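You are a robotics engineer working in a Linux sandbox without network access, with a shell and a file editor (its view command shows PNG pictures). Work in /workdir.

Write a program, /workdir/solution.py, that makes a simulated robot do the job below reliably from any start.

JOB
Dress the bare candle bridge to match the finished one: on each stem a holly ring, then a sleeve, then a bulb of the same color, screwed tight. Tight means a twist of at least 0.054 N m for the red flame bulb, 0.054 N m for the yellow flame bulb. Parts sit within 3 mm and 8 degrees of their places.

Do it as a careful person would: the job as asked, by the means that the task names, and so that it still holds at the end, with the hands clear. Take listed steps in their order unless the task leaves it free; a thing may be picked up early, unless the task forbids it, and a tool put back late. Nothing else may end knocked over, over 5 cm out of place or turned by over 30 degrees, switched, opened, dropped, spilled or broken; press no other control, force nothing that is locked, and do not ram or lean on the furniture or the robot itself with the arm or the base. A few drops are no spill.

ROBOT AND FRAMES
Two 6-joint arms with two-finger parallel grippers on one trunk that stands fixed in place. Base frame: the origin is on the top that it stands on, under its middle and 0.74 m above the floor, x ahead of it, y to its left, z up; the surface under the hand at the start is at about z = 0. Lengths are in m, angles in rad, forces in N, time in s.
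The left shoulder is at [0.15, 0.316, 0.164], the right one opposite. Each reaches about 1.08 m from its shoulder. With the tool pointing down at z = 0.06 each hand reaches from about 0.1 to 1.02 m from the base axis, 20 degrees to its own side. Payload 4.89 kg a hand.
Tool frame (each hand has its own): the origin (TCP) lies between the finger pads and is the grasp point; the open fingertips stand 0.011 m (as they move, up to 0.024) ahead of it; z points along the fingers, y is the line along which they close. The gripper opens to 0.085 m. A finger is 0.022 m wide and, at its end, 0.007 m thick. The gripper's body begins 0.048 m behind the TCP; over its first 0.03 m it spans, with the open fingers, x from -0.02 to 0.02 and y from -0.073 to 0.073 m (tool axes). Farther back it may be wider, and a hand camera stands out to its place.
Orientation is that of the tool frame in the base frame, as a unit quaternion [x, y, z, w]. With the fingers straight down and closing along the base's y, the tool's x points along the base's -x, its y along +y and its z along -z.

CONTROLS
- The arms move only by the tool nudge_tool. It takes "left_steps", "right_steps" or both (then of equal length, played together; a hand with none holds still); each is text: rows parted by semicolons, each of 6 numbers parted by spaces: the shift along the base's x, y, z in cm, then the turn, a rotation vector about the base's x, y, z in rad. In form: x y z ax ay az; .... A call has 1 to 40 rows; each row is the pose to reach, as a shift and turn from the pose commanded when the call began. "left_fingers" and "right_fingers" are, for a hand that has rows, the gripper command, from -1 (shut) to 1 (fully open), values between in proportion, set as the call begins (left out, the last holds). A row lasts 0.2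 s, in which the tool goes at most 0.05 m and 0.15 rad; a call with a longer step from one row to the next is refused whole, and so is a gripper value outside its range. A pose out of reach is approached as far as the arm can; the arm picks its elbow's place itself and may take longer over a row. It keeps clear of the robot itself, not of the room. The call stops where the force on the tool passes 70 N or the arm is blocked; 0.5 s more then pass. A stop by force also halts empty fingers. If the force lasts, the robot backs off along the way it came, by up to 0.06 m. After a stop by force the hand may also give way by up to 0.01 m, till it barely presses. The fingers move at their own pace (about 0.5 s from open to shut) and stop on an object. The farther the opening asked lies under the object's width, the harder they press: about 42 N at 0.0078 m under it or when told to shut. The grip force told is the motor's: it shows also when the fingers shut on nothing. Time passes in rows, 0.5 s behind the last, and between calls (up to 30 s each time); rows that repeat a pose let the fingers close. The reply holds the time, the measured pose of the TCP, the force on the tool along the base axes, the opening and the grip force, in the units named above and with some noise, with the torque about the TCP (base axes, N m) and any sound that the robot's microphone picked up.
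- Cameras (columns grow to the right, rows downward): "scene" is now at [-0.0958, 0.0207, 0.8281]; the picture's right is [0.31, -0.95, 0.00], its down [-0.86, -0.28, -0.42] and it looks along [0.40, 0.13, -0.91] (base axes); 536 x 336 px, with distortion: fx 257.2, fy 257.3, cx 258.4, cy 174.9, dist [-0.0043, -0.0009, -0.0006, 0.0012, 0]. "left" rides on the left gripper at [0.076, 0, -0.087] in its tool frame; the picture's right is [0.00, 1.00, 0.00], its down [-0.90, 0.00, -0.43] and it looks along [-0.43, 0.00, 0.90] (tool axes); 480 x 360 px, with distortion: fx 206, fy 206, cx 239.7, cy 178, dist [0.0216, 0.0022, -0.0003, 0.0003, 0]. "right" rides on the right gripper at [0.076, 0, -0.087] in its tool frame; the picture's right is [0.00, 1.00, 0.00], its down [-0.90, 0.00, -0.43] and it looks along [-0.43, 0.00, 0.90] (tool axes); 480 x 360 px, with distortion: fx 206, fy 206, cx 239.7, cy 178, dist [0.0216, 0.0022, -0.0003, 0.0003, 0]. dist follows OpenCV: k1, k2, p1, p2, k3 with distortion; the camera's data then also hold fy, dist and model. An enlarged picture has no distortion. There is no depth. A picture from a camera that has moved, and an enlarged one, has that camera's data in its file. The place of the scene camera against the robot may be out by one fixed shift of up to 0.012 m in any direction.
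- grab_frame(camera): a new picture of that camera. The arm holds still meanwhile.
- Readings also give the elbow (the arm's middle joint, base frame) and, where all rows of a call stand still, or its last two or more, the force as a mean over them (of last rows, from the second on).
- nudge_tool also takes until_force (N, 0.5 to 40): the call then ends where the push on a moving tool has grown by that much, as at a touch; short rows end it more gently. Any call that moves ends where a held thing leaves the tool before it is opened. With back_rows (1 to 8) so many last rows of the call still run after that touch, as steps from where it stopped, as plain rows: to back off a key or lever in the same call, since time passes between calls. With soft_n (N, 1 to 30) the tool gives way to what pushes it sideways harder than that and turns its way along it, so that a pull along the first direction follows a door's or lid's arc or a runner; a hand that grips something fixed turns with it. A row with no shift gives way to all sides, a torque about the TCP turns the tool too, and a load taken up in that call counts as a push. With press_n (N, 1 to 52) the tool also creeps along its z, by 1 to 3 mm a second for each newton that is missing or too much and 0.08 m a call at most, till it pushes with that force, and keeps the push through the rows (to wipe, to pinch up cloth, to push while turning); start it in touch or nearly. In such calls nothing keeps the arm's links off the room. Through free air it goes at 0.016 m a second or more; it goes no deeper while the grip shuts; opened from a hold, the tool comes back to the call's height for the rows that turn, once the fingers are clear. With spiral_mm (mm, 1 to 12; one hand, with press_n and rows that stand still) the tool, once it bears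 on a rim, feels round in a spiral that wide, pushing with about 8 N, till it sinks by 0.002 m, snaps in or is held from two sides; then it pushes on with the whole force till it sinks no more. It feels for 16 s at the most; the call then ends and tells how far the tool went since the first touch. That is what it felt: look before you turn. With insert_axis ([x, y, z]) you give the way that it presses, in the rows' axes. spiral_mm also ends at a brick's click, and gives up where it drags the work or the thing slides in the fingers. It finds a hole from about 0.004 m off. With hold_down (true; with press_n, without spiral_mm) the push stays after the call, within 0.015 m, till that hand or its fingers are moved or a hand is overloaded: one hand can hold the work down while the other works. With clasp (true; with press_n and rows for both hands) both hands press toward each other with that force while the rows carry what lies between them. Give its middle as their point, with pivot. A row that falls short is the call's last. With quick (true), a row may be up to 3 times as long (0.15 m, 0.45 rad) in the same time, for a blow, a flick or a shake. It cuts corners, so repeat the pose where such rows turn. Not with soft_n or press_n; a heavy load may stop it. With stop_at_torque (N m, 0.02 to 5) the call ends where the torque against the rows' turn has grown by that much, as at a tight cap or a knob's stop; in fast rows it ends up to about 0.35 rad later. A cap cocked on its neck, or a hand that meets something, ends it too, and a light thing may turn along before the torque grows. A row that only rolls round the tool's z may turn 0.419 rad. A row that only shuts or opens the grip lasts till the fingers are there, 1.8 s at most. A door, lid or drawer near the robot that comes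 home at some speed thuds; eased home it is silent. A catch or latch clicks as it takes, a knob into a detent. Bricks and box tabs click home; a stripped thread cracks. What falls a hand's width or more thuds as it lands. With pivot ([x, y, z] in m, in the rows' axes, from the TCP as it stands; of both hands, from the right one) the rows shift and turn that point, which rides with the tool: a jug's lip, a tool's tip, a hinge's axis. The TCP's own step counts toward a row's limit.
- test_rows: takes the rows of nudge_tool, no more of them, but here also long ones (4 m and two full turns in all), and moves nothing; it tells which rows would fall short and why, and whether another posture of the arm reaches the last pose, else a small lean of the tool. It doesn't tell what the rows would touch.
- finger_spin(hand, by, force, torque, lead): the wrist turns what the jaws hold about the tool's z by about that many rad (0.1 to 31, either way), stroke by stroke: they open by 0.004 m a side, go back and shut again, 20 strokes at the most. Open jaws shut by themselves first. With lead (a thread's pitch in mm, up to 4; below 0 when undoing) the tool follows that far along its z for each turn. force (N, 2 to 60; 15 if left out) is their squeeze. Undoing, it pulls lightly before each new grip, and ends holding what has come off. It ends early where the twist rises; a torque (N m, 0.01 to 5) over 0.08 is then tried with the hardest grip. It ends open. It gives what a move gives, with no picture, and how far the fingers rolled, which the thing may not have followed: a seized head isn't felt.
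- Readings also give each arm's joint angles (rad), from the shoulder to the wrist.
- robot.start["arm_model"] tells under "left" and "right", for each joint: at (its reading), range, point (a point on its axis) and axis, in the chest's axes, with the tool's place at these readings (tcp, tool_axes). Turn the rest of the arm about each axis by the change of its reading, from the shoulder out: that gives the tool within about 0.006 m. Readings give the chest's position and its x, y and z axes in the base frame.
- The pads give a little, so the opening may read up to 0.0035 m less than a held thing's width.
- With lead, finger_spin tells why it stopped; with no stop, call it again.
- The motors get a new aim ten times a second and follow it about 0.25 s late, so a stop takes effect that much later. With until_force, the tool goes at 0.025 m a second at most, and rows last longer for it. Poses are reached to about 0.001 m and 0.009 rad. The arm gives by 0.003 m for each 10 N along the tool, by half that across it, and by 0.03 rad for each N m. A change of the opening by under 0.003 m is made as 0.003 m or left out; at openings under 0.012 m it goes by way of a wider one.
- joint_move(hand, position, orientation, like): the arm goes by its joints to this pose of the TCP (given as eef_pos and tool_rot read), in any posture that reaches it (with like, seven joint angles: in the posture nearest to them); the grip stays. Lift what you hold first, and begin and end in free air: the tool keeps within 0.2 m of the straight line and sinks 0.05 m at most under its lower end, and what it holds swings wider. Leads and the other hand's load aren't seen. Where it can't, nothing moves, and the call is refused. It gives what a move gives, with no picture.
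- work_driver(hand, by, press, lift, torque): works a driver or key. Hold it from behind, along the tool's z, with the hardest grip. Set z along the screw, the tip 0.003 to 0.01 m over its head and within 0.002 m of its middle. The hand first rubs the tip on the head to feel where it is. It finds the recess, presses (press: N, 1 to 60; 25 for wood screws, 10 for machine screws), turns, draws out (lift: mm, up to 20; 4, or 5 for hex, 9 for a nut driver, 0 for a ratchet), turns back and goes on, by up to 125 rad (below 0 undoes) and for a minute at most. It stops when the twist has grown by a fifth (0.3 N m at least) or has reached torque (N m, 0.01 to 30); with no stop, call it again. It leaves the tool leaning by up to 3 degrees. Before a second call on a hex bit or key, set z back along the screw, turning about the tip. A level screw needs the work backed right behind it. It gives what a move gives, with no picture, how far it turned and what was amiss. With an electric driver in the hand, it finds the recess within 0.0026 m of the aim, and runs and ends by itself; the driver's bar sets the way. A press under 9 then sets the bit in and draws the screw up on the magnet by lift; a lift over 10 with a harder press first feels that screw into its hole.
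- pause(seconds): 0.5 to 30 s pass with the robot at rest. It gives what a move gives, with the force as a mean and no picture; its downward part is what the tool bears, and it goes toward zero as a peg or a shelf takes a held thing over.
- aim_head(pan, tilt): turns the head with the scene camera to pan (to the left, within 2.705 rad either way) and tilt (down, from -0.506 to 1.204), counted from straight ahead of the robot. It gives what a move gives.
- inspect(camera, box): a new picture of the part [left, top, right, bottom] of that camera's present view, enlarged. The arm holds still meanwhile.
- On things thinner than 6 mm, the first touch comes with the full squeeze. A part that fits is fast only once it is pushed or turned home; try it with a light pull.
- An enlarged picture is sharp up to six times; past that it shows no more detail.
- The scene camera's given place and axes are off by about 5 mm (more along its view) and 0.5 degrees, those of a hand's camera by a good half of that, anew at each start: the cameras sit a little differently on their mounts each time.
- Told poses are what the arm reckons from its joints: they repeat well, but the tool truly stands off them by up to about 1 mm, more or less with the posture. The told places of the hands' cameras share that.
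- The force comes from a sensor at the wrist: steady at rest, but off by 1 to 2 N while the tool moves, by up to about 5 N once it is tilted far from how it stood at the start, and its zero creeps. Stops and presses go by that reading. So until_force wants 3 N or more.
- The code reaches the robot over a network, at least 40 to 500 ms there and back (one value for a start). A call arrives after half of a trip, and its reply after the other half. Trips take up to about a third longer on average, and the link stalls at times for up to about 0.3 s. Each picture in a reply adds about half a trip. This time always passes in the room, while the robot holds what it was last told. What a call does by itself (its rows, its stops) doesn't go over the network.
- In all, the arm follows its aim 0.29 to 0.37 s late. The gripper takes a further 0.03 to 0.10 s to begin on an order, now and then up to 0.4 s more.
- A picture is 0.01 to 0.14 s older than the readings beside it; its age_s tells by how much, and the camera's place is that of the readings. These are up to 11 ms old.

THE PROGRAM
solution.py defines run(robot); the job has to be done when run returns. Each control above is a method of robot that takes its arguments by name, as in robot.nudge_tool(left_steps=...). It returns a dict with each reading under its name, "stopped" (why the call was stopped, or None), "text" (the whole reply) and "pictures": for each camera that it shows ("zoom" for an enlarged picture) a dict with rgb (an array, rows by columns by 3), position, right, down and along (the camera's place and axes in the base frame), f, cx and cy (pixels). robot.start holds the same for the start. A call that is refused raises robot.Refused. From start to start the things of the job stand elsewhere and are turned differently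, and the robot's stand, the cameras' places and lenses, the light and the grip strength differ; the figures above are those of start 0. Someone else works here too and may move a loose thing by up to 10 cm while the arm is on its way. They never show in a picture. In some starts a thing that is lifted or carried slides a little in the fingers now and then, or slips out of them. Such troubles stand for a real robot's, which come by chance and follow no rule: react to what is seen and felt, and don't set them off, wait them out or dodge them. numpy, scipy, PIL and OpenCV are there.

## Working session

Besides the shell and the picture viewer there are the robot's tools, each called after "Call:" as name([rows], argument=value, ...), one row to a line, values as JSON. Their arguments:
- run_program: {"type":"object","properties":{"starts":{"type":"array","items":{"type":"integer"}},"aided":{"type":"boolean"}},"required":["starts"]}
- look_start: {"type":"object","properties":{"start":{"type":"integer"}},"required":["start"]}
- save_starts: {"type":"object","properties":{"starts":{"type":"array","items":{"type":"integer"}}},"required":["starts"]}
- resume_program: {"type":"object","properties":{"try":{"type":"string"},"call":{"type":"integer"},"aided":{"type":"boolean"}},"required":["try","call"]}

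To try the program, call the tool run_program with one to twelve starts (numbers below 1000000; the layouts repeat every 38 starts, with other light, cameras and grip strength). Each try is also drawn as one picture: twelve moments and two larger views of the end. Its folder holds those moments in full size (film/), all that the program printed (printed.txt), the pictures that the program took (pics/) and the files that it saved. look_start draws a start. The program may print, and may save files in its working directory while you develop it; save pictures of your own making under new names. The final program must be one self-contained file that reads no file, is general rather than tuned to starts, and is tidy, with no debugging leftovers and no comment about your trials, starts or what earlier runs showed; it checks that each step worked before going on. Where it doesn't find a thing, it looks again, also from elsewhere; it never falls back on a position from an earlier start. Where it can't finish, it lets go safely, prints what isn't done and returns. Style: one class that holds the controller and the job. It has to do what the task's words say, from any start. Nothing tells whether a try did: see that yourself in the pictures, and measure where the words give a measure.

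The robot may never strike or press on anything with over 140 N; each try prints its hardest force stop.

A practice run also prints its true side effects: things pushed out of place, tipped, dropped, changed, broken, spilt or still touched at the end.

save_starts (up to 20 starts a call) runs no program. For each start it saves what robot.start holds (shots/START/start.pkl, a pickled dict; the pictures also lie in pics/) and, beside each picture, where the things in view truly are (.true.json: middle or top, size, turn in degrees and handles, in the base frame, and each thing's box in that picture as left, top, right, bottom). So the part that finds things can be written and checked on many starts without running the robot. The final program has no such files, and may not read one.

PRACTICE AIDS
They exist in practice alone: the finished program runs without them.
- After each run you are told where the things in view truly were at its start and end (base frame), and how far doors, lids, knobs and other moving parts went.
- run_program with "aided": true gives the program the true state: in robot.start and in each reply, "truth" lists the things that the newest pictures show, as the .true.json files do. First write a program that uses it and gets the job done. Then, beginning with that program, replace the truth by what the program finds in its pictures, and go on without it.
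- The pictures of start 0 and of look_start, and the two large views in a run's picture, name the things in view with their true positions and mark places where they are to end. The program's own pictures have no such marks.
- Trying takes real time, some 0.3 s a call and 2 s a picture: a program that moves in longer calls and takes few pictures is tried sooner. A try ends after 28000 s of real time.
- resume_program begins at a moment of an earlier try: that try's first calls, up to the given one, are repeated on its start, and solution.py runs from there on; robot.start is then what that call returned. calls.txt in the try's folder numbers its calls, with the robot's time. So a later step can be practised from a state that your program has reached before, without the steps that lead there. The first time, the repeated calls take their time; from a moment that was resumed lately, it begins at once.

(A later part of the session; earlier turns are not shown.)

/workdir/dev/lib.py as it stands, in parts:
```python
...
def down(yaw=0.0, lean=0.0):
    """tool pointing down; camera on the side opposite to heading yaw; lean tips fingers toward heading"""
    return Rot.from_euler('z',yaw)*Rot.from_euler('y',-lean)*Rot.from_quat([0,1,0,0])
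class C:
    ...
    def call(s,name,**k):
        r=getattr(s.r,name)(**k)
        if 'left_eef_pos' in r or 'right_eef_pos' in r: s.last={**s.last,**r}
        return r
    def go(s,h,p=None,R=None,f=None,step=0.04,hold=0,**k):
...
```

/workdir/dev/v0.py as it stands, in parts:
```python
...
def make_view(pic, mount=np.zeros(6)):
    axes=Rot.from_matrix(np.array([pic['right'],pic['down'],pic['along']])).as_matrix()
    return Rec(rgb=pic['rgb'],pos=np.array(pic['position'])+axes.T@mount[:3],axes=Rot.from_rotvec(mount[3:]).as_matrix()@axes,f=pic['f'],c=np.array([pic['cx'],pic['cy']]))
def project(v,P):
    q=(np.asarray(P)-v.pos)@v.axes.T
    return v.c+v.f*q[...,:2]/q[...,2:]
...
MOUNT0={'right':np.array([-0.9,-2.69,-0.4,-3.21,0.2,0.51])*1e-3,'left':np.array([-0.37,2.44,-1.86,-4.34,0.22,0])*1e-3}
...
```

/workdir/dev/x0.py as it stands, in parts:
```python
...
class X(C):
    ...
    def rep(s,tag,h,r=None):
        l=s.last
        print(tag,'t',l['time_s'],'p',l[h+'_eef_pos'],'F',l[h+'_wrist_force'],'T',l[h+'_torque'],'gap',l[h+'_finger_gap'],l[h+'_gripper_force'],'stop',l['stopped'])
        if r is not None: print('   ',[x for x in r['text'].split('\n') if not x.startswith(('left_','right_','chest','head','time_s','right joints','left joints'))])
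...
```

```bash
cd /workdir; ls -l --time-style=full-iso runs/007_start0 | head -5; cat runs/007_start0/calls.txt | tr '\n' ';'; cat > dev/k0.py <<'E'
SIDE={'left':1.0,'right':-1.0}
UP=np.array([0,0,1.0])
BASE={'left':np.array([0.06,0.42,0.164]),'right':np.array([0.06,-0.42,0.164])}
def unit(v): return v/(np.linalg.norm(v,axis=-1,keepdims=True)+1e-12)
def dot(a,b): return np.sum(a*b,-1)
def arm_axes(hand,q1):
    s=SIDE[hand]; h=-s*q1; z=np.zeros_like(h)
    return np.stack([np.cos(h),np.sin(h),z],-1),s*np.stack([np.sin(h),-np.cos(h),z],-1)
def ik(hand,p,R,flip=1):
    """p (n,3), R (n,3,3) -> q (n,6), nan where out of reach"""
    s=SIDE[hand]; z=R[...,2]; w=p-0.242*z-BASE[hand]; d=np.hypot(w[...,0],w[...,1])
    with np.errstate(invalid='ignore'):
        q1=-s*np.arctan2(w[...,1],w[...,0])-np.arcsin(0.134/d)
        u,n=arm_axes(hand,q1); m=flip*s*unit(np.cross(n,z)); w=w-0.1*m
        a,b=dot(w,u),w[...,2]
        q3=np.arccos((a*a+b*b-0.425**2-0.392**2)/(2*0.425*0.392))
        q2=np.arctan2(a,b)-np.arctan2(0.392*np.sin(q3),0.425+0.392*np.cos(q3))
        q4=(q2+q3+np.pi/2-np.arctan2(dot(m,u),m[...,2])+1.335)%(2*np.pi)-1.335
        q5=flip*np.arccos(np.clip(dot(n,z),-1,1))
        q6=-s*np.arctan2(dot(np.cross(-m,R[...,0]),z),dot(-m,R[...,0]))
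    return np.stack([q1,q2,q3,q4,q5,q6],-1)
def fk(hand,q):
    s=SIDE[hand]; u,n=arm_axes(hand,q[...,0])
    def tilt(a): return np.sin(a)[...,None]*u+np.cos(a)[...,None]*UP
    upper,fore,m=tilt(q[...,1]),tilt(q[...,1]+q[...,2]),tilt(q[...,1]+q[...,2]-q[...,3]+np.pi/2)
    elbow=BASE[hand]+0.425*upper; w1=elbow+0.392*fore; w=w1+0.134*n+0.1*m
    z=np.cos(q[...,4:5])*n+np.sin(q[...,4:5])*s*np.cross(m,n)
    x=-np.cos(q[...,5:6])*m+s*np.sin(q[...,5:6])*np.cross(z,m)
    return Rec(p=w+0.242*z,R=np.stack([x,np.cross(z,x),z],-1),n=n,m=m,elbow=elbow,w1=w1,w=w,upper=upper,fore=fore)
E
python3 - <<'E'
import sys; sys.path.insert(0,'dev')
exec(open('dev/v0.py').read()); exec(open('dev/k0.py').read())
import pickle
np.set_printoptions(precision=4,suppress=True,linewidth=200)
L=pickle.load(open('runs/006_start0/log.pkl','rb'))
for e in L[10:20]+L[-7:-3]:
    d=e['read']; h=e['h']; q=np.delete(d[h+'_joint angles'],2)
    p=np.array(d[h+'_eef_pos']); R=Rot.from_quat(d[h+'_tool_rot']).as_matrix()
    k=fk(h,q); print(h,ik(h,p,R)-q,k.p-p,np.abs(k.R-R).max().round(3))
E
cat > dev/e4.py <<'E'
def run(robot):
    c=X(robot); h='right'
    def test(h,pts):
        p0,R0=c.cmd[h]; rows=[np.r_[(np.array(p)-p0)*100,(R*R0.inv()).as_rotvec()] for p,R in pts]
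        try: r=robot.test_rows(**{h+'_steps':'; '.join(' '.join('%.4f'%v for v in r) for r in rows)}); print(r['text'],[k for k in r.keys()])
        except robot.Refused as e: print('refused',e)
    R=down(-1.6124,-np.pi/4)
    test(h,[([0.284,-0.132,0.27],down(-1.6124)),([0.284,-0.132,0.1],R),([0.284,-0.132,0.026],R)])
    test(h,[([0.3,-0.2,0.3],down(0)),([0.2,-0.35,0.3],down(0)),([0.2,-0.35,0.03],down(0))])
    test(h,[([0.2,-0.2,0.3],down(0)),([0.003,-0.13,0.3],down(0.5)),([0.003,-0.13,0.03],down(0.5))])
    test(h,[([0.2,0.1,0.3],down(0)),([0.023,0.139,0.3],down(0.5)),([0.023,0.139,0.03],down(0.5))])
    test(h,[([0.3,0.3,0.3],down(0)),([0.183,0.35,0.3],down(0.5)),([0.183,0.35,0.03],down(0.5))])
    test(h,[([0.4,0.3,0.3],down(0)),([0.43,0.56,0.3],down(0.5))])
    test(h,[([0.4,0.0,0.3],down(0)),([0.4,0.0,-0.05],down(0))])
    r=c.go(h,[0.284,-0.132,0.27],down(-1.6124)); r=c.go(h,[0.284,-0.132,0.03],R); c.rep('x',h,r); print(r.keys())
    r=c.go(h,[0.284,-0.132,0.13],R); c.rep('x',h,r)
E
cat dev/lib.py dev/v0.py dev/x0.py dev/k0.py dev/e4.py > solution.py
```

```text
total 5600
-rw-r--r-- 1 agent agent  516166 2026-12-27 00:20:16.977663478 +0000 a_pre.pkl
-rw-r--r-- 1 agent agent  235832 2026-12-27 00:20:16.972759895 +0000 a_pre.png
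-rw-r--r-- 1 agent agent  516166 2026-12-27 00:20:24.730809924 +0000 b_lift.pkl
-rw-r--r-- 1 agent agent  236011 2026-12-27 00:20:24.726135150 +0000 b_lift.png
1 3.2 s nudge_tool;2 5.5 s nudge_tool;3 8.9 s nudge_tool;4 11.0 s nudge_tool;5 11.2 s inspect;6 12.5 s nudge_tool;7 14.4 s nudge_tool;8 15.5 s nudge_tool;9 15.7 s inspect;10 18.0 s nudge_tool;11 22.5 s nudge_tool;12 24.8 s nudge_tool;13 25.0 s inspect;14 28.2 s nudge_tool;15 29.9 s nudge_tool;16 30.2 s inspect;17 30.6 s inspect;right [ 0.0001  0.001   0.0001 -0.0001  0.0004 -0.0004] [-0.0001  0.      0.0006] 0.001
right [ 0.0005 -0.0007  0.0017  0.0011 -0.0005  0.0002] [0.0006 0.0001 0.0003] 0.001
right [-0.0004  0.0005 -0.0003 -0.0008  0.0004 -0.0004] [-0.0003  0.0002  0.0002] 0.001
right [-0.0004  0.0005 -0.0003 -0.0008  0.0004 -0.0004] [-0.0003  0.0002  0.0002] 0.001
right [-0.0004  0.0005 -0.0003 -0.0008  0.0004 -0.0004] [-0.0003  0.0002  0.0002] 0.001
right [ 0.0012  0.0018  0.0007  0.0025 -0.0007  0.0011] [ 0.0004 -0.0003  0.0003] 0.001
right [ 0.0002 -0.0003  0.0002 -0.0008 -0.0006 -0.0007] [ 0.0003 -0.0001 -0.0002] 0.001
right [ 0.0002 -0.0003  0.0002 -0.0008 -0.0006 -0.0007] [ 0.0003 -0.0001 -0.0002] 0.001
right [ 0.018   0.0029  0.0029  0.0145 -0.0069  0.0183] [-0.0003 -0.0001  0.0001] 0.002
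left [ 0.0007 -0.0004 -0.     -0.0003  0.0012  0.0011] [ 0.0001 -0.0001 -0.0001] 0.001
left [ 0.0002  0.0007 -0.0009 -0.0002 -0.0002 -0.0003] [-0.0001  0.0003 -0.0002] 0.001
left [-0.0008 -0.0002  0.0004  0.0009 -0.0012 -0.0011] [-0.0001  0.0001  0.    ] 0.001
right [ 0.0003 -0.0001 -0.0003 -0.0003 -0.0006  0.0009] [-0.     -0.0002 -0.0003] 0.001
right [-0.      0.0001 -0.0003 -0.0024 -0.0003 -0.0014] [ 0.0002 -0.0001 -0.0001] 0.001
```

Call:
run_program(starts=[0])

```text
start 0: the program ran to its end; ended at 9 s after 10 calls; force stops 0; side effects: none; picture: runs/008_start0/film.png
truly, at the start (base frame, m): bare candle bridge middle [0.252, 0.09, 0.071], turned -92.0 degrees; holly ring middle [0.183, 0.35, 0.006], turned 178.0 degrees; short candle sleeve middle [0.139, 0.284, 0.03], turned 103.0 degrees; holly ring middle [0.084, 0.076, 0.006], turned -19.0 degrees; tall candle sleeve middle [0.407, 0.183, 0.043], turned 55.0 degrees; holly ring middle [0.407, 0.108, 0.006], turned -20.0 degrees; short candle sleeve middle [0.023, 0.139, 0.03], turned -35.0 degrees; red flame bulb middle [0.283, -0.122, 0.011], turned 86.0 degrees; yellow flame bulb middle [0.12, -0.174, 0.011], turned 127.0 degrees; red flame bulb middle [0.352, 0.011, 0.011], turned -163.0 degrees; finished candle bridge middle [0.51, 0.12, 0.093], turned -90.0 degrees; bulb holder middle [0.21, -0.14, 0.01], turned -90.0 degrees; peg board middle [0.28, 0.38, 0.013], turned -90.0 degrees
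truly, at the end (base frame, m): bare candle bridge middle [0.252, 0.09, 0.071], turned -92.0 degrees; short candle sleeve middle [0.139, 0.284, 0.03], turned 103.0 degrees; holly ring middle [0.084, 0.076, 0.006], turned -19.0 degrees; tall candle sleeve middle [0.407, 0.183, 0.043], turned 55.0 degrees; holly ring middle [0.407, 0.108, 0.006], turned -20.0 degrees; short candle sleeve middle [0.023, 0.139, 0.03], turned -35.0 degrees; red flame bulb middle [0.283, -0.122, 0.011], turned 86.0 degrees; yellow flame bulb middle [0.12, -0.174, 0.011], turned 127.0 degrees; red flame bulb middle [0.352, 0.011, 0.011], turned -163.0 degrees; bulb holder middle [0.21, -0.14, 0.01], turned -90.0 degrees; finished candle bridge middle [0.51, 0.12, 0.093], turned -90.0 degrees; peg board middle [0.28, 0.38, 0.013], turned -90.0 degrees
right hand would fall short: row 3 (row 3: the arm would meet the robot's body; short by 0.072 m and 0.0 rad; another posture of the arm reaches the last pose) ['stopped', 'text', 'right hand would fall short', 'pictures']
right hand would fall short: row 3 (row 3: the arm would meet the robot's body; short by 0.21 m and 0.0 rad; no clear posture reaches the last pose from here; it does with the tool turned by [-0.367, 0.367, 0.0] rad about the base axes) ['stopped', 'text', 'right hand would fall short', 'pictures']
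every row is in reach ['stopped', 'text', 'every row is in reach', 'pictures']
right hand would fall short: row 2, 3 (row 2: the arm would meet the other arm; short by 0.115 m and 0.314 rad; no clear posture reaches the last pose from here; it does with the tool turned by [-0.227, -0.122, 0.0] rad about the base axes) ['stopped', 'text', 'right hand would fall short', 'pictures']
right hand would fall short: row 2, 3 (row 2: the arm would meet the other arm; short by 0.091 m and 0.349 rad; no clear posture reaches the last pose from here) ['stopped', 'text', 'right hand would fall short', 'pictures']
right hand would fall short: row 2 (row 2: joint 3 at its end (1 is at the shoulder); short by 0.219 m and 0.419 rad; no clear posture reaches the last pose from here) ['stopped', 'text', 'right hand would fall short', 'pictures']
every row is in reach ['stopped', 'text', 'every row is in reach', 'pictures']
x t 7.1 p [0.2842, -0.1315, 0.0688] F [2.0, 1.5, 1.2] T [-0.29, 0.22, 0.16] gap 0.0853 0.0 stop None
    ["right hand out of reach, approached as far as the arm can: row 6 (row 6: the arm would meet the robot's body; short by 0.039 m and 0.122 rad)"]
dict_keys(['stopped', 'text', 'time_s', 'left_eef_pos', 'left_tool_rot', 'left_wrist_force', 'left_torque', 'left_finger_gap', 'left_gripper_force', 'left_joint angles', 'left_elbow', 'right_eef_pos', 'right_tool_rot', 'right_wrist_force', 'right_torque', 'right_finger_gap', 'right_gripper_force', 'right_joint angles', 'right_elbow', 'right hand out of reach, approached as far as the arm can', "right joints allow a turn about the tool's z of", 'chest position', 'chest axes', 'head pan, tilt', 'pictures'])
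x t 8.6 p [0.2832, -0.1319, 0.1688] F [1.8, 1.2, 1.1] T [-0.26, 0.19, 0.14] gap 0.0853 0.0 stop None
    []
```

```bash
cd /workdir; cat runs/008_start0/printed.txt | cut -c1-700 | head -40
```

```text
right hand would fall short: row 3 (row 3: the arm would meet the robot's body; short by 0.072 m and 0.0 rad; another posture of the arm reaches the last pose) ['stopped', 'text', 'right hand would fall short', 'pictures']
right hand would fall short: row 3 (row 3: the arm would meet the robot's body; short by 0.21 m and 0.0 rad; no clear posture reaches the last pose from here; it does with the tool turned by [-0.367, 0.367, 0.0] rad about the base axes) ['stopped', 'text', 'right hand would fall short', 'pictures']
every row is in reach ['stopped', 'text', 'every row is in reach', 'pictures']
right hand would fall short: row 2, 3 (row 2: the arm would meet the other arm; short by 0.115 m and 0.314 rad; no clear posture reaches the last pose from here; it does with the tool turned by [-0.227, -0.122, 0.0] rad about the base axes) ['stopped', 'text', 'right hand would fall short', 'pictures']
right hand would fall short: row 2, 3 (row 2: the arm would meet the other arm; short by 0.091 m and 0.349 rad; no clear posture reaches the last pose from here) ['stopped', 'text', 'right hand would fall short', 'pictures']
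right hand would fall short: row 2 (row 2: joint 3 at its end (1 is at the shoulder); short by 0.219 m and 0.419 rad; no clear posture reaches the last pose from here) ['stopped', 'text', 'right hand would fall short', 'pictures']
every row is in reach ['stopped', 'text', 'every row is in reach', 'pictures']
x t 7.1 p [0.2842, -0.1315, 0.0688] F [2.0, 1.5, 1.2] T [-0.29, 0.22, 0.16] gap 0.0853 0.0 stop None
    ["right hand out of reach, approached as far as the arm can: row 6 (row 6: the arm would meet the robot's body; short by 0.039 m and 0.122 rad)"]
dict_keys(['stopped', 'text', 'time_s', 'left_eef_pos', 'left_tool_rot', 'left_wrist_force', 'left_torque', 'left_finger_gap', 'left_gripper_force', 'left_joint angles', 'left_elbow', 'right_eef_pos', 'right_tool_rot', 'right_wrist_force', 'right_torque', 'right_finger_gap', 'right_gripper_force', 'right_joint angles', 'right_elbow', 'right hand out of reach, approached as far as the arm can', "right joints allow a turn about the tool's z of", 'chest position', 'chest axes', 'head pan, tilt', 'pictures'])
x t 8.6 p [0.2832, -0.1319, 0.1688] F [1.8, 1.2, 1.1] T [-0.26, 0.19, 0.14] gap 0.0853 0.0 stop None
    []
```

```bash
cd /workdir; cat > dev/e5.py <<'E'
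def run(robot):
    c=X(robot); h='right'; rng=np.random.default_rng(0); out=[]
    c.go('left',[0.35,0.65,0.35],down(0.9))
    c.go('right',[0.42,-0.2,0.35],down(0.2))
    c.call('pause',seconds=0.5)
    p0,R0=c.cmd[h]
    while len(out)<260:
        lean=rng.choice([0,0,0.4,-0.4,0.8,-0.8]); yaw=rng.uniform(-np.pi,np.pi)
        k=len(out)%3
        P=np.r_[rng.uniform(0.1,0.35),rng.uniform(-0.45,-0.1),0.02] if k==0 else np.r_[rng.uniform(-0.05,0.2),rng.uniform(-0.3,0.0),0.02] if k==1 else np.r_[rng.uniform(-0.02,0.22),rng.uniform(0,0.3),0.02]
        R=down(yaw,lean); q=ik(h,P,R.as_matrix())
        if np.isnan(q).any() or abs(q[5])>2.9 or q[2]>2.85: continue
        mid=(np.r_[0.36,P[1]*0.5,0.3],down(np.clip((yaw+2.5)%(2*np.pi)-2.5,-2,3)/2))
        pts=[mid,(np.r_[0.36,P[1]*0.5,0.3],down(yaw)),(P*0.5+np.r_[0.2,P[1]*0.3,0.2],R),(P+[0.0,0,0.1],R),(P,R)]
        rows=[np.r_[(np.array(p)-p0)*100,(Q*R0.inv()).as_rotvec()] for p,Q in pts]
        try: r=robot.test_rows(**{h+'_steps':'; '.join(' '.join('%.4f'%v for v in r) for r in rows)})
        except robot.Refused as e: print('refused',e); continue
        out.append(([(p,Q.as_matrix()) for p,Q in pts],r['text']))
    pickle.dump((out,{k:v for k,v in c.last.items() if k!='pictures'}),open('probe.pkl','wb'))
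    for i,(pan,tilt) in enumerate([(0,1.204)]):
        r=robot.aim_head(pan=pan,tilt=tilt); print(r.keys(),r['pictures'].keys())
E
cat dev/lib.py dev/v0.py dev/x0.py dev/k0.py dev/e5.py > solution.py
```

```text
(no output)
```

Call:
run_program(starts=[0])

```text
start 0: the program ran to its end; ended at 73 s after 264 calls; force stops 0; side effects: none; picture: runs/009_start0/film.png
truly, at the start (base frame, m): bare candle bridge middle [0.252, 0.09, 0.071], turned -92.0 degrees; holly ring middle [0.183, 0.35, 0.006], turned 178.0 degrees; short candle sleeve middle [0.139, 0.284, 0.03], turned 103.0 degrees; holly ring middle [0.084, 0.076, 0.006], turned -19.0 degrees; tall candle sleeve middle [0.407, 0.183, 0.043], turned 55.0 degrees; holly ring middle [0.407, 0.108, 0.006], turned -20.0 degrees; short candle sleeve middle [0.023, 0.139, 0.03], turned -35.0 degrees; red flame bulb middle [0.283, -0.122, 0.011], turned 86.0 degrees; yellow flame bulb middle [0.12, -0.174, 0.011], turned 127.0 degrees; red flame bulb middle [0.352, 0.011, 0.011], turned -163.0 degrees; finished candle bridge middle [0.51, 0.12, 0.093], turned -90.0 degrees; bulb holder middle [0.21, -0.14, 0.01], turned -90.0 degrees; peg board middle [0.28, 0.38, 0.013], turned -90.0 degrees
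truly, at the end (base frame, m): bare candle bridge middle [0.252, 0.09, 0.071], turned -92.0 degrees; holly ring middle [0.183, 0.35, 0.006], turned 178.0 degrees; short candle sleeve middle [0.139, 0.284, 0.03], turned 103.0 degrees; holly ring middle [0.084, 0.076, 0.006], turned -19.0 degrees; tall candle sleeve middle [0.407, 0.183, 0.043], turned 55.0 degrees; holly ring middle [0.407, 0.108, 0.006], turned -20.0 degrees; short candle sleeve middle [0.023, 0.139, 0.03], turned -35.0 degrees; red flame bulb middle [0.283, -0.122, 0.011], turned 86.0 degrees; yellow flame bulb middle [0.12, -0.174, 0.011], turned 127.0 degrees; red flame bulb middle [0.352, 0.011, 0.011], turned -163.0 degrees; bulb holder middle [0.21, -0.14, 0.01], turned -90.0 degrees; peg board middle [0.28, 0.38, 0.013], turned -90.0 degrees
dict_keys(['stopped', 'text', 'time_s', 'left_eef_pos', 'left_tool_rot', 'left_wrist_force', 'left_torque', 'left_finger_gap', 'left_gripper_force', 'left_joint angles', 'left_elbow', 'right_eef_pos', 'right_tool_rot', 'right_wrist_force', 'right_torque', 'right_finger_gap', 'right_gripper_force', 'right_joint angles', 'right_elbow', 'chest position', 'chest axes', 'head pan, tilt', 'pictures']) dict_keys([])
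```

```bash
cd /workdir; cat > dev/t3.py <<'E'
import sys,re,pickle,collections
exec(open('dev/v0.py').read()); exec(open('dev/k0.py').read())
np.set_printoptions(precision=3,suppress=True,linewidth=200)
out,last=pickle.load(open('runs/009_start0/probe.pkl','rb'))
def caps(hand,q):
    k=fk(hand,q); b=BASE[hand]; n=k.n; z=k.R[:,2]; x=k.R[:,0]; y=k.R[:,1]
    return dict(col=(b-[0,0,0.164],b+[0,0,0.02],0.06),sh=(b+0.038*n,b+0.158*n,0.06),up=(b+0.138*n,b+0.138*n+0.4*k.upper,0.05),
      el=(k.elbow+0.027*n,k.elbow+0.147*n,0.055),fo=(k.elbow+0.007*n,k.w1+0.007*n,0.038),w1=(k.w1-0.013*n,k.w1+0.127*n,0.04),
      w2=(k.w-0.12*k.m,k.w,0.04),w3=(k.w-0.02*z,k.p-0.1*z,0.04),cam=(k.p-0.095*z+0.078*x,k.p-0.115*z+0.04*x,0.016),box=(k.p-0.09*z-0.045*x,k.p-0.115*z-0.045*x,0.016),
      kn=(k.p-0.06*z-0.055*y,k.p-0.06*z+0.055*y,0.02),f1=(k.p-0.03*z-0.05*y,k.p-0.05*y,0.012),f2=(k.p-0.03*z+0.05*y,k.p+0.05*y,0.012))
POST=dict(post=(np.array([0,0,0.]),np.array([0,0,0.8]),0.015),foot=(np.array([0,0,0.]),np.array([0,0,0.03]),0.045),brk=(np.array([0.05,0,0.11]),np.array([-0.1,0,0.11]),0.025))
def dist(a,b):
    P=a[0]+np.linspace(0,1,25)[:,None]*(a[1]-a[0]); d=b[1]-b[0]
    t=np.clip((P-b[0])@d/(d@d),0,1); return np.linalg.norm(P-b[0]-t[:,None]*d,axis=1).min()-a[2]-b[2]
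other={'o'+k:v for k,v in caps('left',np.delete(last['left_joint angles'],2)).items()}
def clear(p,R):
    q=ik('right',p,R)
    if np.isnan(q).any(): return 9,'nan',q
    C=caps('right',q); o=[]
    for a in ('w1','w2','w3','cam','box','kn','f1','f2'):
        o+=[(dist(C[a],C[b]),a+'-'+b) for b in('col','sh','up')]
        if a not in('w1','w2'): o+=[(dist(C[a],C['fo']),a+'-fo')]
    for a in C: o+=[(dist(C[a],b),a+'-'+k) for k,b in {**POST,**other}.items()]
    return *min(o),q
G=collections.defaultdict(list); OK=collections.defaultdict(list)
for pts,t in out:
    m=re.search(r'\(row (\d): ([^;]*); short by ([\d.]+) m and ([\d.]+) rad',t)
    if not m:
        d=min((clear(pts[3][0]+(pts[4][0]-pts[3][0])*s,pts[4][1])[:2] for s in(0,0.5,1))); OK[d[1]].append(d[0]); continue
    i=int(m[1])-1
    if i<3 or float(m[4])>0.01: G['early',m[2]].append(i); continue
    p=pts[i][0]+unit(pts[i-1][0]-pts[i][0])*float(m[3]); d,n,q=clear(p,pts[i][1])
    G[m[2][-22:],n].append(d)
for k,v in sorted(G.items()): print(k,len(v),np.sort(v)[::max(1,len(v)//8)], max(v))
for k,v in sorted(OK.items()): print('ok',k,len(v),np.sort(v)[:5])
E
python3 dev/t3.py
```

```text
(" meet the robot's body", 'box-post') 3 [-0.02  -0.006  0.001] 0.0009422114522093933
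(" meet the robot's body", 'cam-post') 1 [-0.002] -0.002349253899009883
(" meet the robot's body", 'cam-sh') 3 [0.018 0.028 0.028] 0.02803316082081629
(" meet the robot's body", 'f1-brk') 1 [0.001] 0.00115843850176146
(" meet the robot's body", 'f1-sh') 6 [0.009 0.021 0.022 0.024 0.03  0.03 ] 0.029796325313146757
(" meet the robot's body", 'f2-brk') 3 [-0.015 -0.013 -0.001] -0.001014261554577945
(" meet the robot's body", 'f2-foot') 2 [-0.002  0.002] 0.0021232987525412333
(" meet the robot's body", 'f2-sh') 2 [0.017 0.02 ] 0.019532396027959864
(" meet the robot's body", 'kn-brk') 4 [-0.036 -0.022 -0.02   0.004] 0.0038653787978492025
(" meet the robot's body", 'kn-post') 4 [-0.009 -0.007 -0.006 -0.006] -0.006048592367418913
(" meet the robot's body", 'w2-post') 11 [-0.052 -0.051 -0.05  -0.05  -0.049 -0.049 -0.042 -0.04  -0.039 -0.036 -0.032] -0.03211066352657632
(" meet the robot's body", 'w2-up') 16 [0.027 0.031 0.032 0.032 0.034 0.034 0.035 0.037] 0.03695053224636212
(" meet the robot's body", 'w3-brk') 3 [-0.035 -0.029 -0.017] -0.01716031791458368
(" meet the robot's body", 'w3-post') 8 [-0.042 -0.031 -0.029 -0.028 -0.018 -0.01   0.008  0.009] 0.008978122426369382
('early', 'joint 6 at its end (1 is at the shoulder)') 17 [1 1 1 1 1 1 2 2 2] 2
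('early', 'the arm would meet the other arm') 21 [2 2 2 2 2 2 2 2 2 2 2] 2
('early', "the arm would meet the robot's body") 1 [2] 2
('uld meet the other arm', 'box-oup') 1 [0.014] 0.013936237307864016
('uld meet the other arm', 'cam-oup') 3 [0.013 0.019 0.019] 0.019056124595224752
('uld meet the other arm', 'f1-osh') 2 [0.033 0.036] 0.03570477370568238
('uld meet the other arm', 'f2-osh') 3 [0.009 0.032 0.035] 0.035412542250536194
('uld meet the other arm', 'kn-oup') 4 [0.022 0.034 0.037 0.045] 0.044817942460631865
ok box-brk 8 [-0.009  0.005  0.007  0.013  0.017]
ok box-fo 1 [0.072]
ok cam-brk 11 [-0.027 -0.017  0.007  0.009  0.017]
ok cam-fo 4 [0.038 0.043 0.049 0.078]
ok cam-sh 1 [0.051]
ok f1-brk 1 [0.039]
ok f1-sh 5 [0.031 0.033 0.046 0.055 0.06 ]
ok f2-brk 3 [0.    0.041 0.073]
ok f2-sh 1 [0.035]
ok kn-brk 11 [-0.011 -0.009 -0.009  0.006  0.012]
ok kn-foot 1 [0.033]
ok kn-sh 1 [0.03]
ok w2-post 5 [-0.031 -0.015  0.012  0.02   0.033]
ok w2-up 29 [0.031 0.033 0.034 0.035 0.042]
ok w3-brk 3 [0.016 0.024 0.06 ]
ok w3-fo 42 [0.072 0.072 0.074 0.074 0.075]
ok w3-oup 9 [0.002 0.008 0.018 0.025 0.026]
ok w3-post 5 [-0.004  0.016  0.018  0.018  0.026]
```

```bash
cd /workdir; cat > dev/t4.py <<'E'
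import sys,pickle
exec(open('dev/v0.py').read())
L=pickle.load(open('runs/006_start0/log.pkl','rb'))
V={e['name']:make_view(e['pic'],MOUNT0['right']) for e in L if e['h']=='right'}
d=pickle.load(open('shots/25/start.pkl','rb')); V['scene']=make_view(d['pictures']['scene'])
ims=[]
for n,box in(('post1',(120,40,360,280)),('post2',(150,60,390,300)),('scene',(195,216,315,336))):
    v=V[n]; k=480/(box[2]-box[0]); im=cv2.resize(v.rgb[box[1]:box[3],box[0]:box[2],::-1],(480,480),interpolation=cv2.INTER_CUBIC)
    def line(P,col):
        uv=(project(v,np.array(P,float))+0.5-box[:2])*k
        cv2.polylines(im,[uv.astype(np.int32)],False,col,1,cv2.LINE_AA)
    a=np.linspace(0,6.29,30)
    for z in(0,0.045): line(np.c_[0.048*np.cos(a),0.048*np.sin(a),z+0*a],(0,255,255))
    for z in(0.1,0.125): line([[0.075,-0.027,z],[0.075,0.027,z],[-0.13,0.027,z],[-0.13,-0.027,z],[0.075,-0.027,z]],(0,255,0))
    for z in(0.125,0.2,0.3,0.4): line(np.c_[0.018*np.cos(a),0.018*np.sin(a),z+0*a],(255,0,255))
    ims.append(im)
cv2.imwrite('dev/m.png',np.hstack(ims))
E
python3 dev/t4.py
```

```text
(no output)
```

View /workdir/dev/m.png

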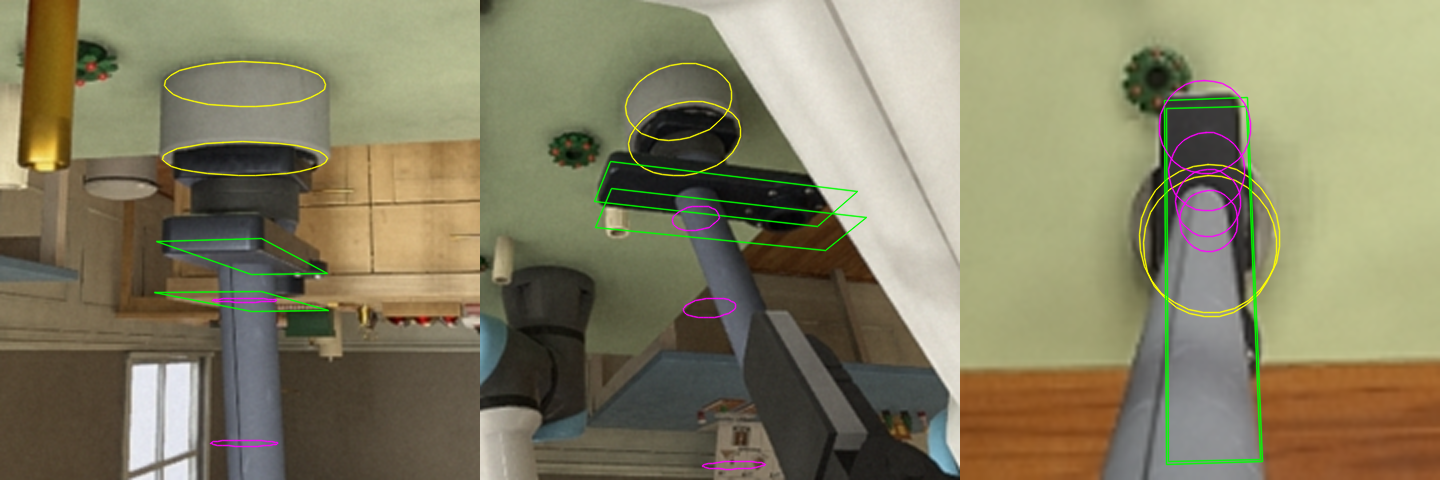

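```bash
cd /workdir; python3 - <<'E'
s=open('dev/t3.py').read()
import re
s=re.sub(r'POST=.*\n',"POST=dict(post=(np.array([0,0,0.1]),np.array([-0.14,0,0.8]),0.015),foot=(np.array([0,0,0.]),np.array([0,0,0.03]),0.05),brk=(np.array([0.055,0,0.09]),np.array([-0.1,0,0.09]),0.025))\n",s)
open('dev/t3.py','w').write(s)
E
python3 dev/t3.py | grep -v early
```

```text
(" meet the robot's body", 'box-brk') 2 [-0.025 -0.011] -0.011027153291349276
(" meet the robot's body", 'box-post') 2 [0.003 0.003] 0.0032408102565418817
(" meet the robot's body", 'cam-brk') 1 [0.011] 0.010682030423988811
(" meet the robot's body", 'cam-post') 1 [0.003] 0.0025950824010992843
(" meet the robot's body", 'cam-sh') 3 [0.018 0.028 0.028] 0.02803316082081629
(" meet the robot's body", 'f1-brk') 3 [-0.023 -0.001  0.005] 0.005143403147565503
(" meet the robot's body", 'f1-sh') 6 [0.009 0.021 0.022 0.024 0.03  0.03 ] 0.029796325313146757
(" meet the robot's body", 'f2-brk') 1 [0.001] 0.0006989361078528385
(" meet the robot's body", 'f2-foot') 2 [-0.007 -0.003] -0.002876701247458771
(" meet the robot's body", 'f2-post') 1 [0.002] 0.0018426816141927857
(" meet the robot's body", 'f2-sh') 2 [0.017 0.02 ] 0.019532396027959864
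(" meet the robot's body", 'kn-brk') 4 [-0.029 -0.017 -0.011  0.004] 0.0035630685876972996
(" meet the robot's body", 'kn-post') 7 [0.002 0.004 0.004 0.006 0.006 0.007 0.01 ] 0.009778575164305147
(" meet the robot's body", 'w2-post') 9 [-0.008 -0.007 -0.007 -0.007 -0.007 -0.006 -0.004 -0.003 -0.001] -0.0009988230655105304
(" meet the robot's body", 'w2-up') 16 [0.027 0.031 0.032 0.032 0.034 0.034 0.035 0.037] 0.03695053224636212
(" meet the robot's body", 'w3-post') 7 [-0.005 -0.004 -0.001  0.001  0.002  0.004  0.004] 0.0041065678119073315
('uld meet the other arm', 'box-oup') 1 [0.014] 0.013936237307864016
('uld meet the other arm', 'cam-oup') 3 [0.013 0.019 0.019] 0.019056124595224752
('uld meet the other arm', 'f1-osh') 2 [0.033 0.036] 0.03570477370568238
('uld meet the other arm', 'f2-osh') 3 [0.009 0.032 0.035] 0.035412542250536194
('uld meet the other arm', 'kn-oup') 4 [0.022 0.034 0.037 0.045] 0.044817942460631865
ok box-brk 7 [-0.009  0.011  0.018  0.022  0.034]
ok box-fo 1 [0.072]
ok cam-brk 12 [-0.023 -0.009  0.009  0.014  0.017]
ok cam-fo 4 [0.038 0.043 0.049 0.078]
ok cam-sh 1 [0.051]
ok f1-brk 1 [0.038]
ok f1-sh 5 [0.031 0.033 0.046 0.055 0.06 ]
ok f2-brk 3 [0.   0.04 0.07]
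ok f2-foot 1 [0.013]
ok f2-sh 1 [0.035]
ok kn-brk 15 [-0.02  -0.018 -0.013 -0.009 -0.009]
ok kn-foot 1 [0.028]
ok kn-sh 1 [0.03]
ok w2-post 1 [0.041]
ok w2-up 29 [0.031 0.033 0.034 0.035 0.042]
ok w3-brk 2 [0.013 0.032]
ok w3-fo 42 [0.072 0.072 0.074 0.074 0.075]
ok w3-oup 9 [0.002 0.008 0.018 0.025 0.026]
ok w3-post 5 [0.004 0.017 0.027 0.028 0.038]
```

```bash
cd /workdir
cat > dev/t5.py <<'E'
import sys,pickle,itertools
exec(open('dev/v0.py').read())
L=pickle.load(open('runs/006_start0/log.pkl','rb'))
def tip(g): return 0.024-0.0572*(1-np.sqrt(1-((g/2-0.005)/0.0572)**2))
def boxes(g):
    t=tip(g); h=g/2; B=[]
    for s in(1,-1):
        B+=[(-0.011,0.011,s*h,s*(h+0.008),t-0.012,t),(-0.011,0.011,s*h,s*(h+0.014),t-0.036,t-0.012),(-0.018,0.018,s*(h-0.002),s*(h+0.031),t-0.058,t-0.036)]
    w=0.064+0.009*g/0.085
    B+=[(-0.02,0.02,-w,w,-0.1,t-0.055 if g>0.07 else -0.042),(-0.038,0.038,-0.042,0.042,-0.145,-0.078),(0.036,0.1,-0.015,0.015,-0.125,-0.08),(-0.058,-0.036,-0.016,0.016,-0.135,-0.088)]
    return B
ims=[]
for e in L:
    if e['name'] not in('grip3','grip4','grip5'): continue
    v=make_view(e['pic'],MOUNT0['right']); d=e['read']; p=np.array(d['left_eef_pos']); R=Rot.from_quat(d['left_tool_rot'])
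    box=(150,90,350,290); k=480/200; im=cv2.resize(v.rgb[box[1]:box[3],box[0]:box[2],::-1],(480,480),interpolation=cv2.INTER_CUBIC)
    im=np.clip(im*1.6,0,255).astype('u1')
    for b in boxes(d['left_finger_gap']):
        P=np.array(list(itertools.product(b[:2],b[2:4],b[4:])))
        uv=((project(v,p+R.apply(P))+0.5-box[:2])*k).astype(np.int32)
        cv2.polylines(im,[cv2.convexHull(uv)],True,(0,255,255),1,cv2.LINE_AA)
    ims.append(im)
f=cv2.imread('runs/009_start0/film.png'); print(f.shape)
f=f[-int(f.shape[0]*0.4):]; f=cv2.resize(f,(1440,int(f.shape[0]*1440/f.shape[1])))
cv2.imwrite('dev/m.png',np.vstack([np.hstack(ims),f]))
E
python3 dev/t5.py
```

```text
(1000, 1280, 3)
```

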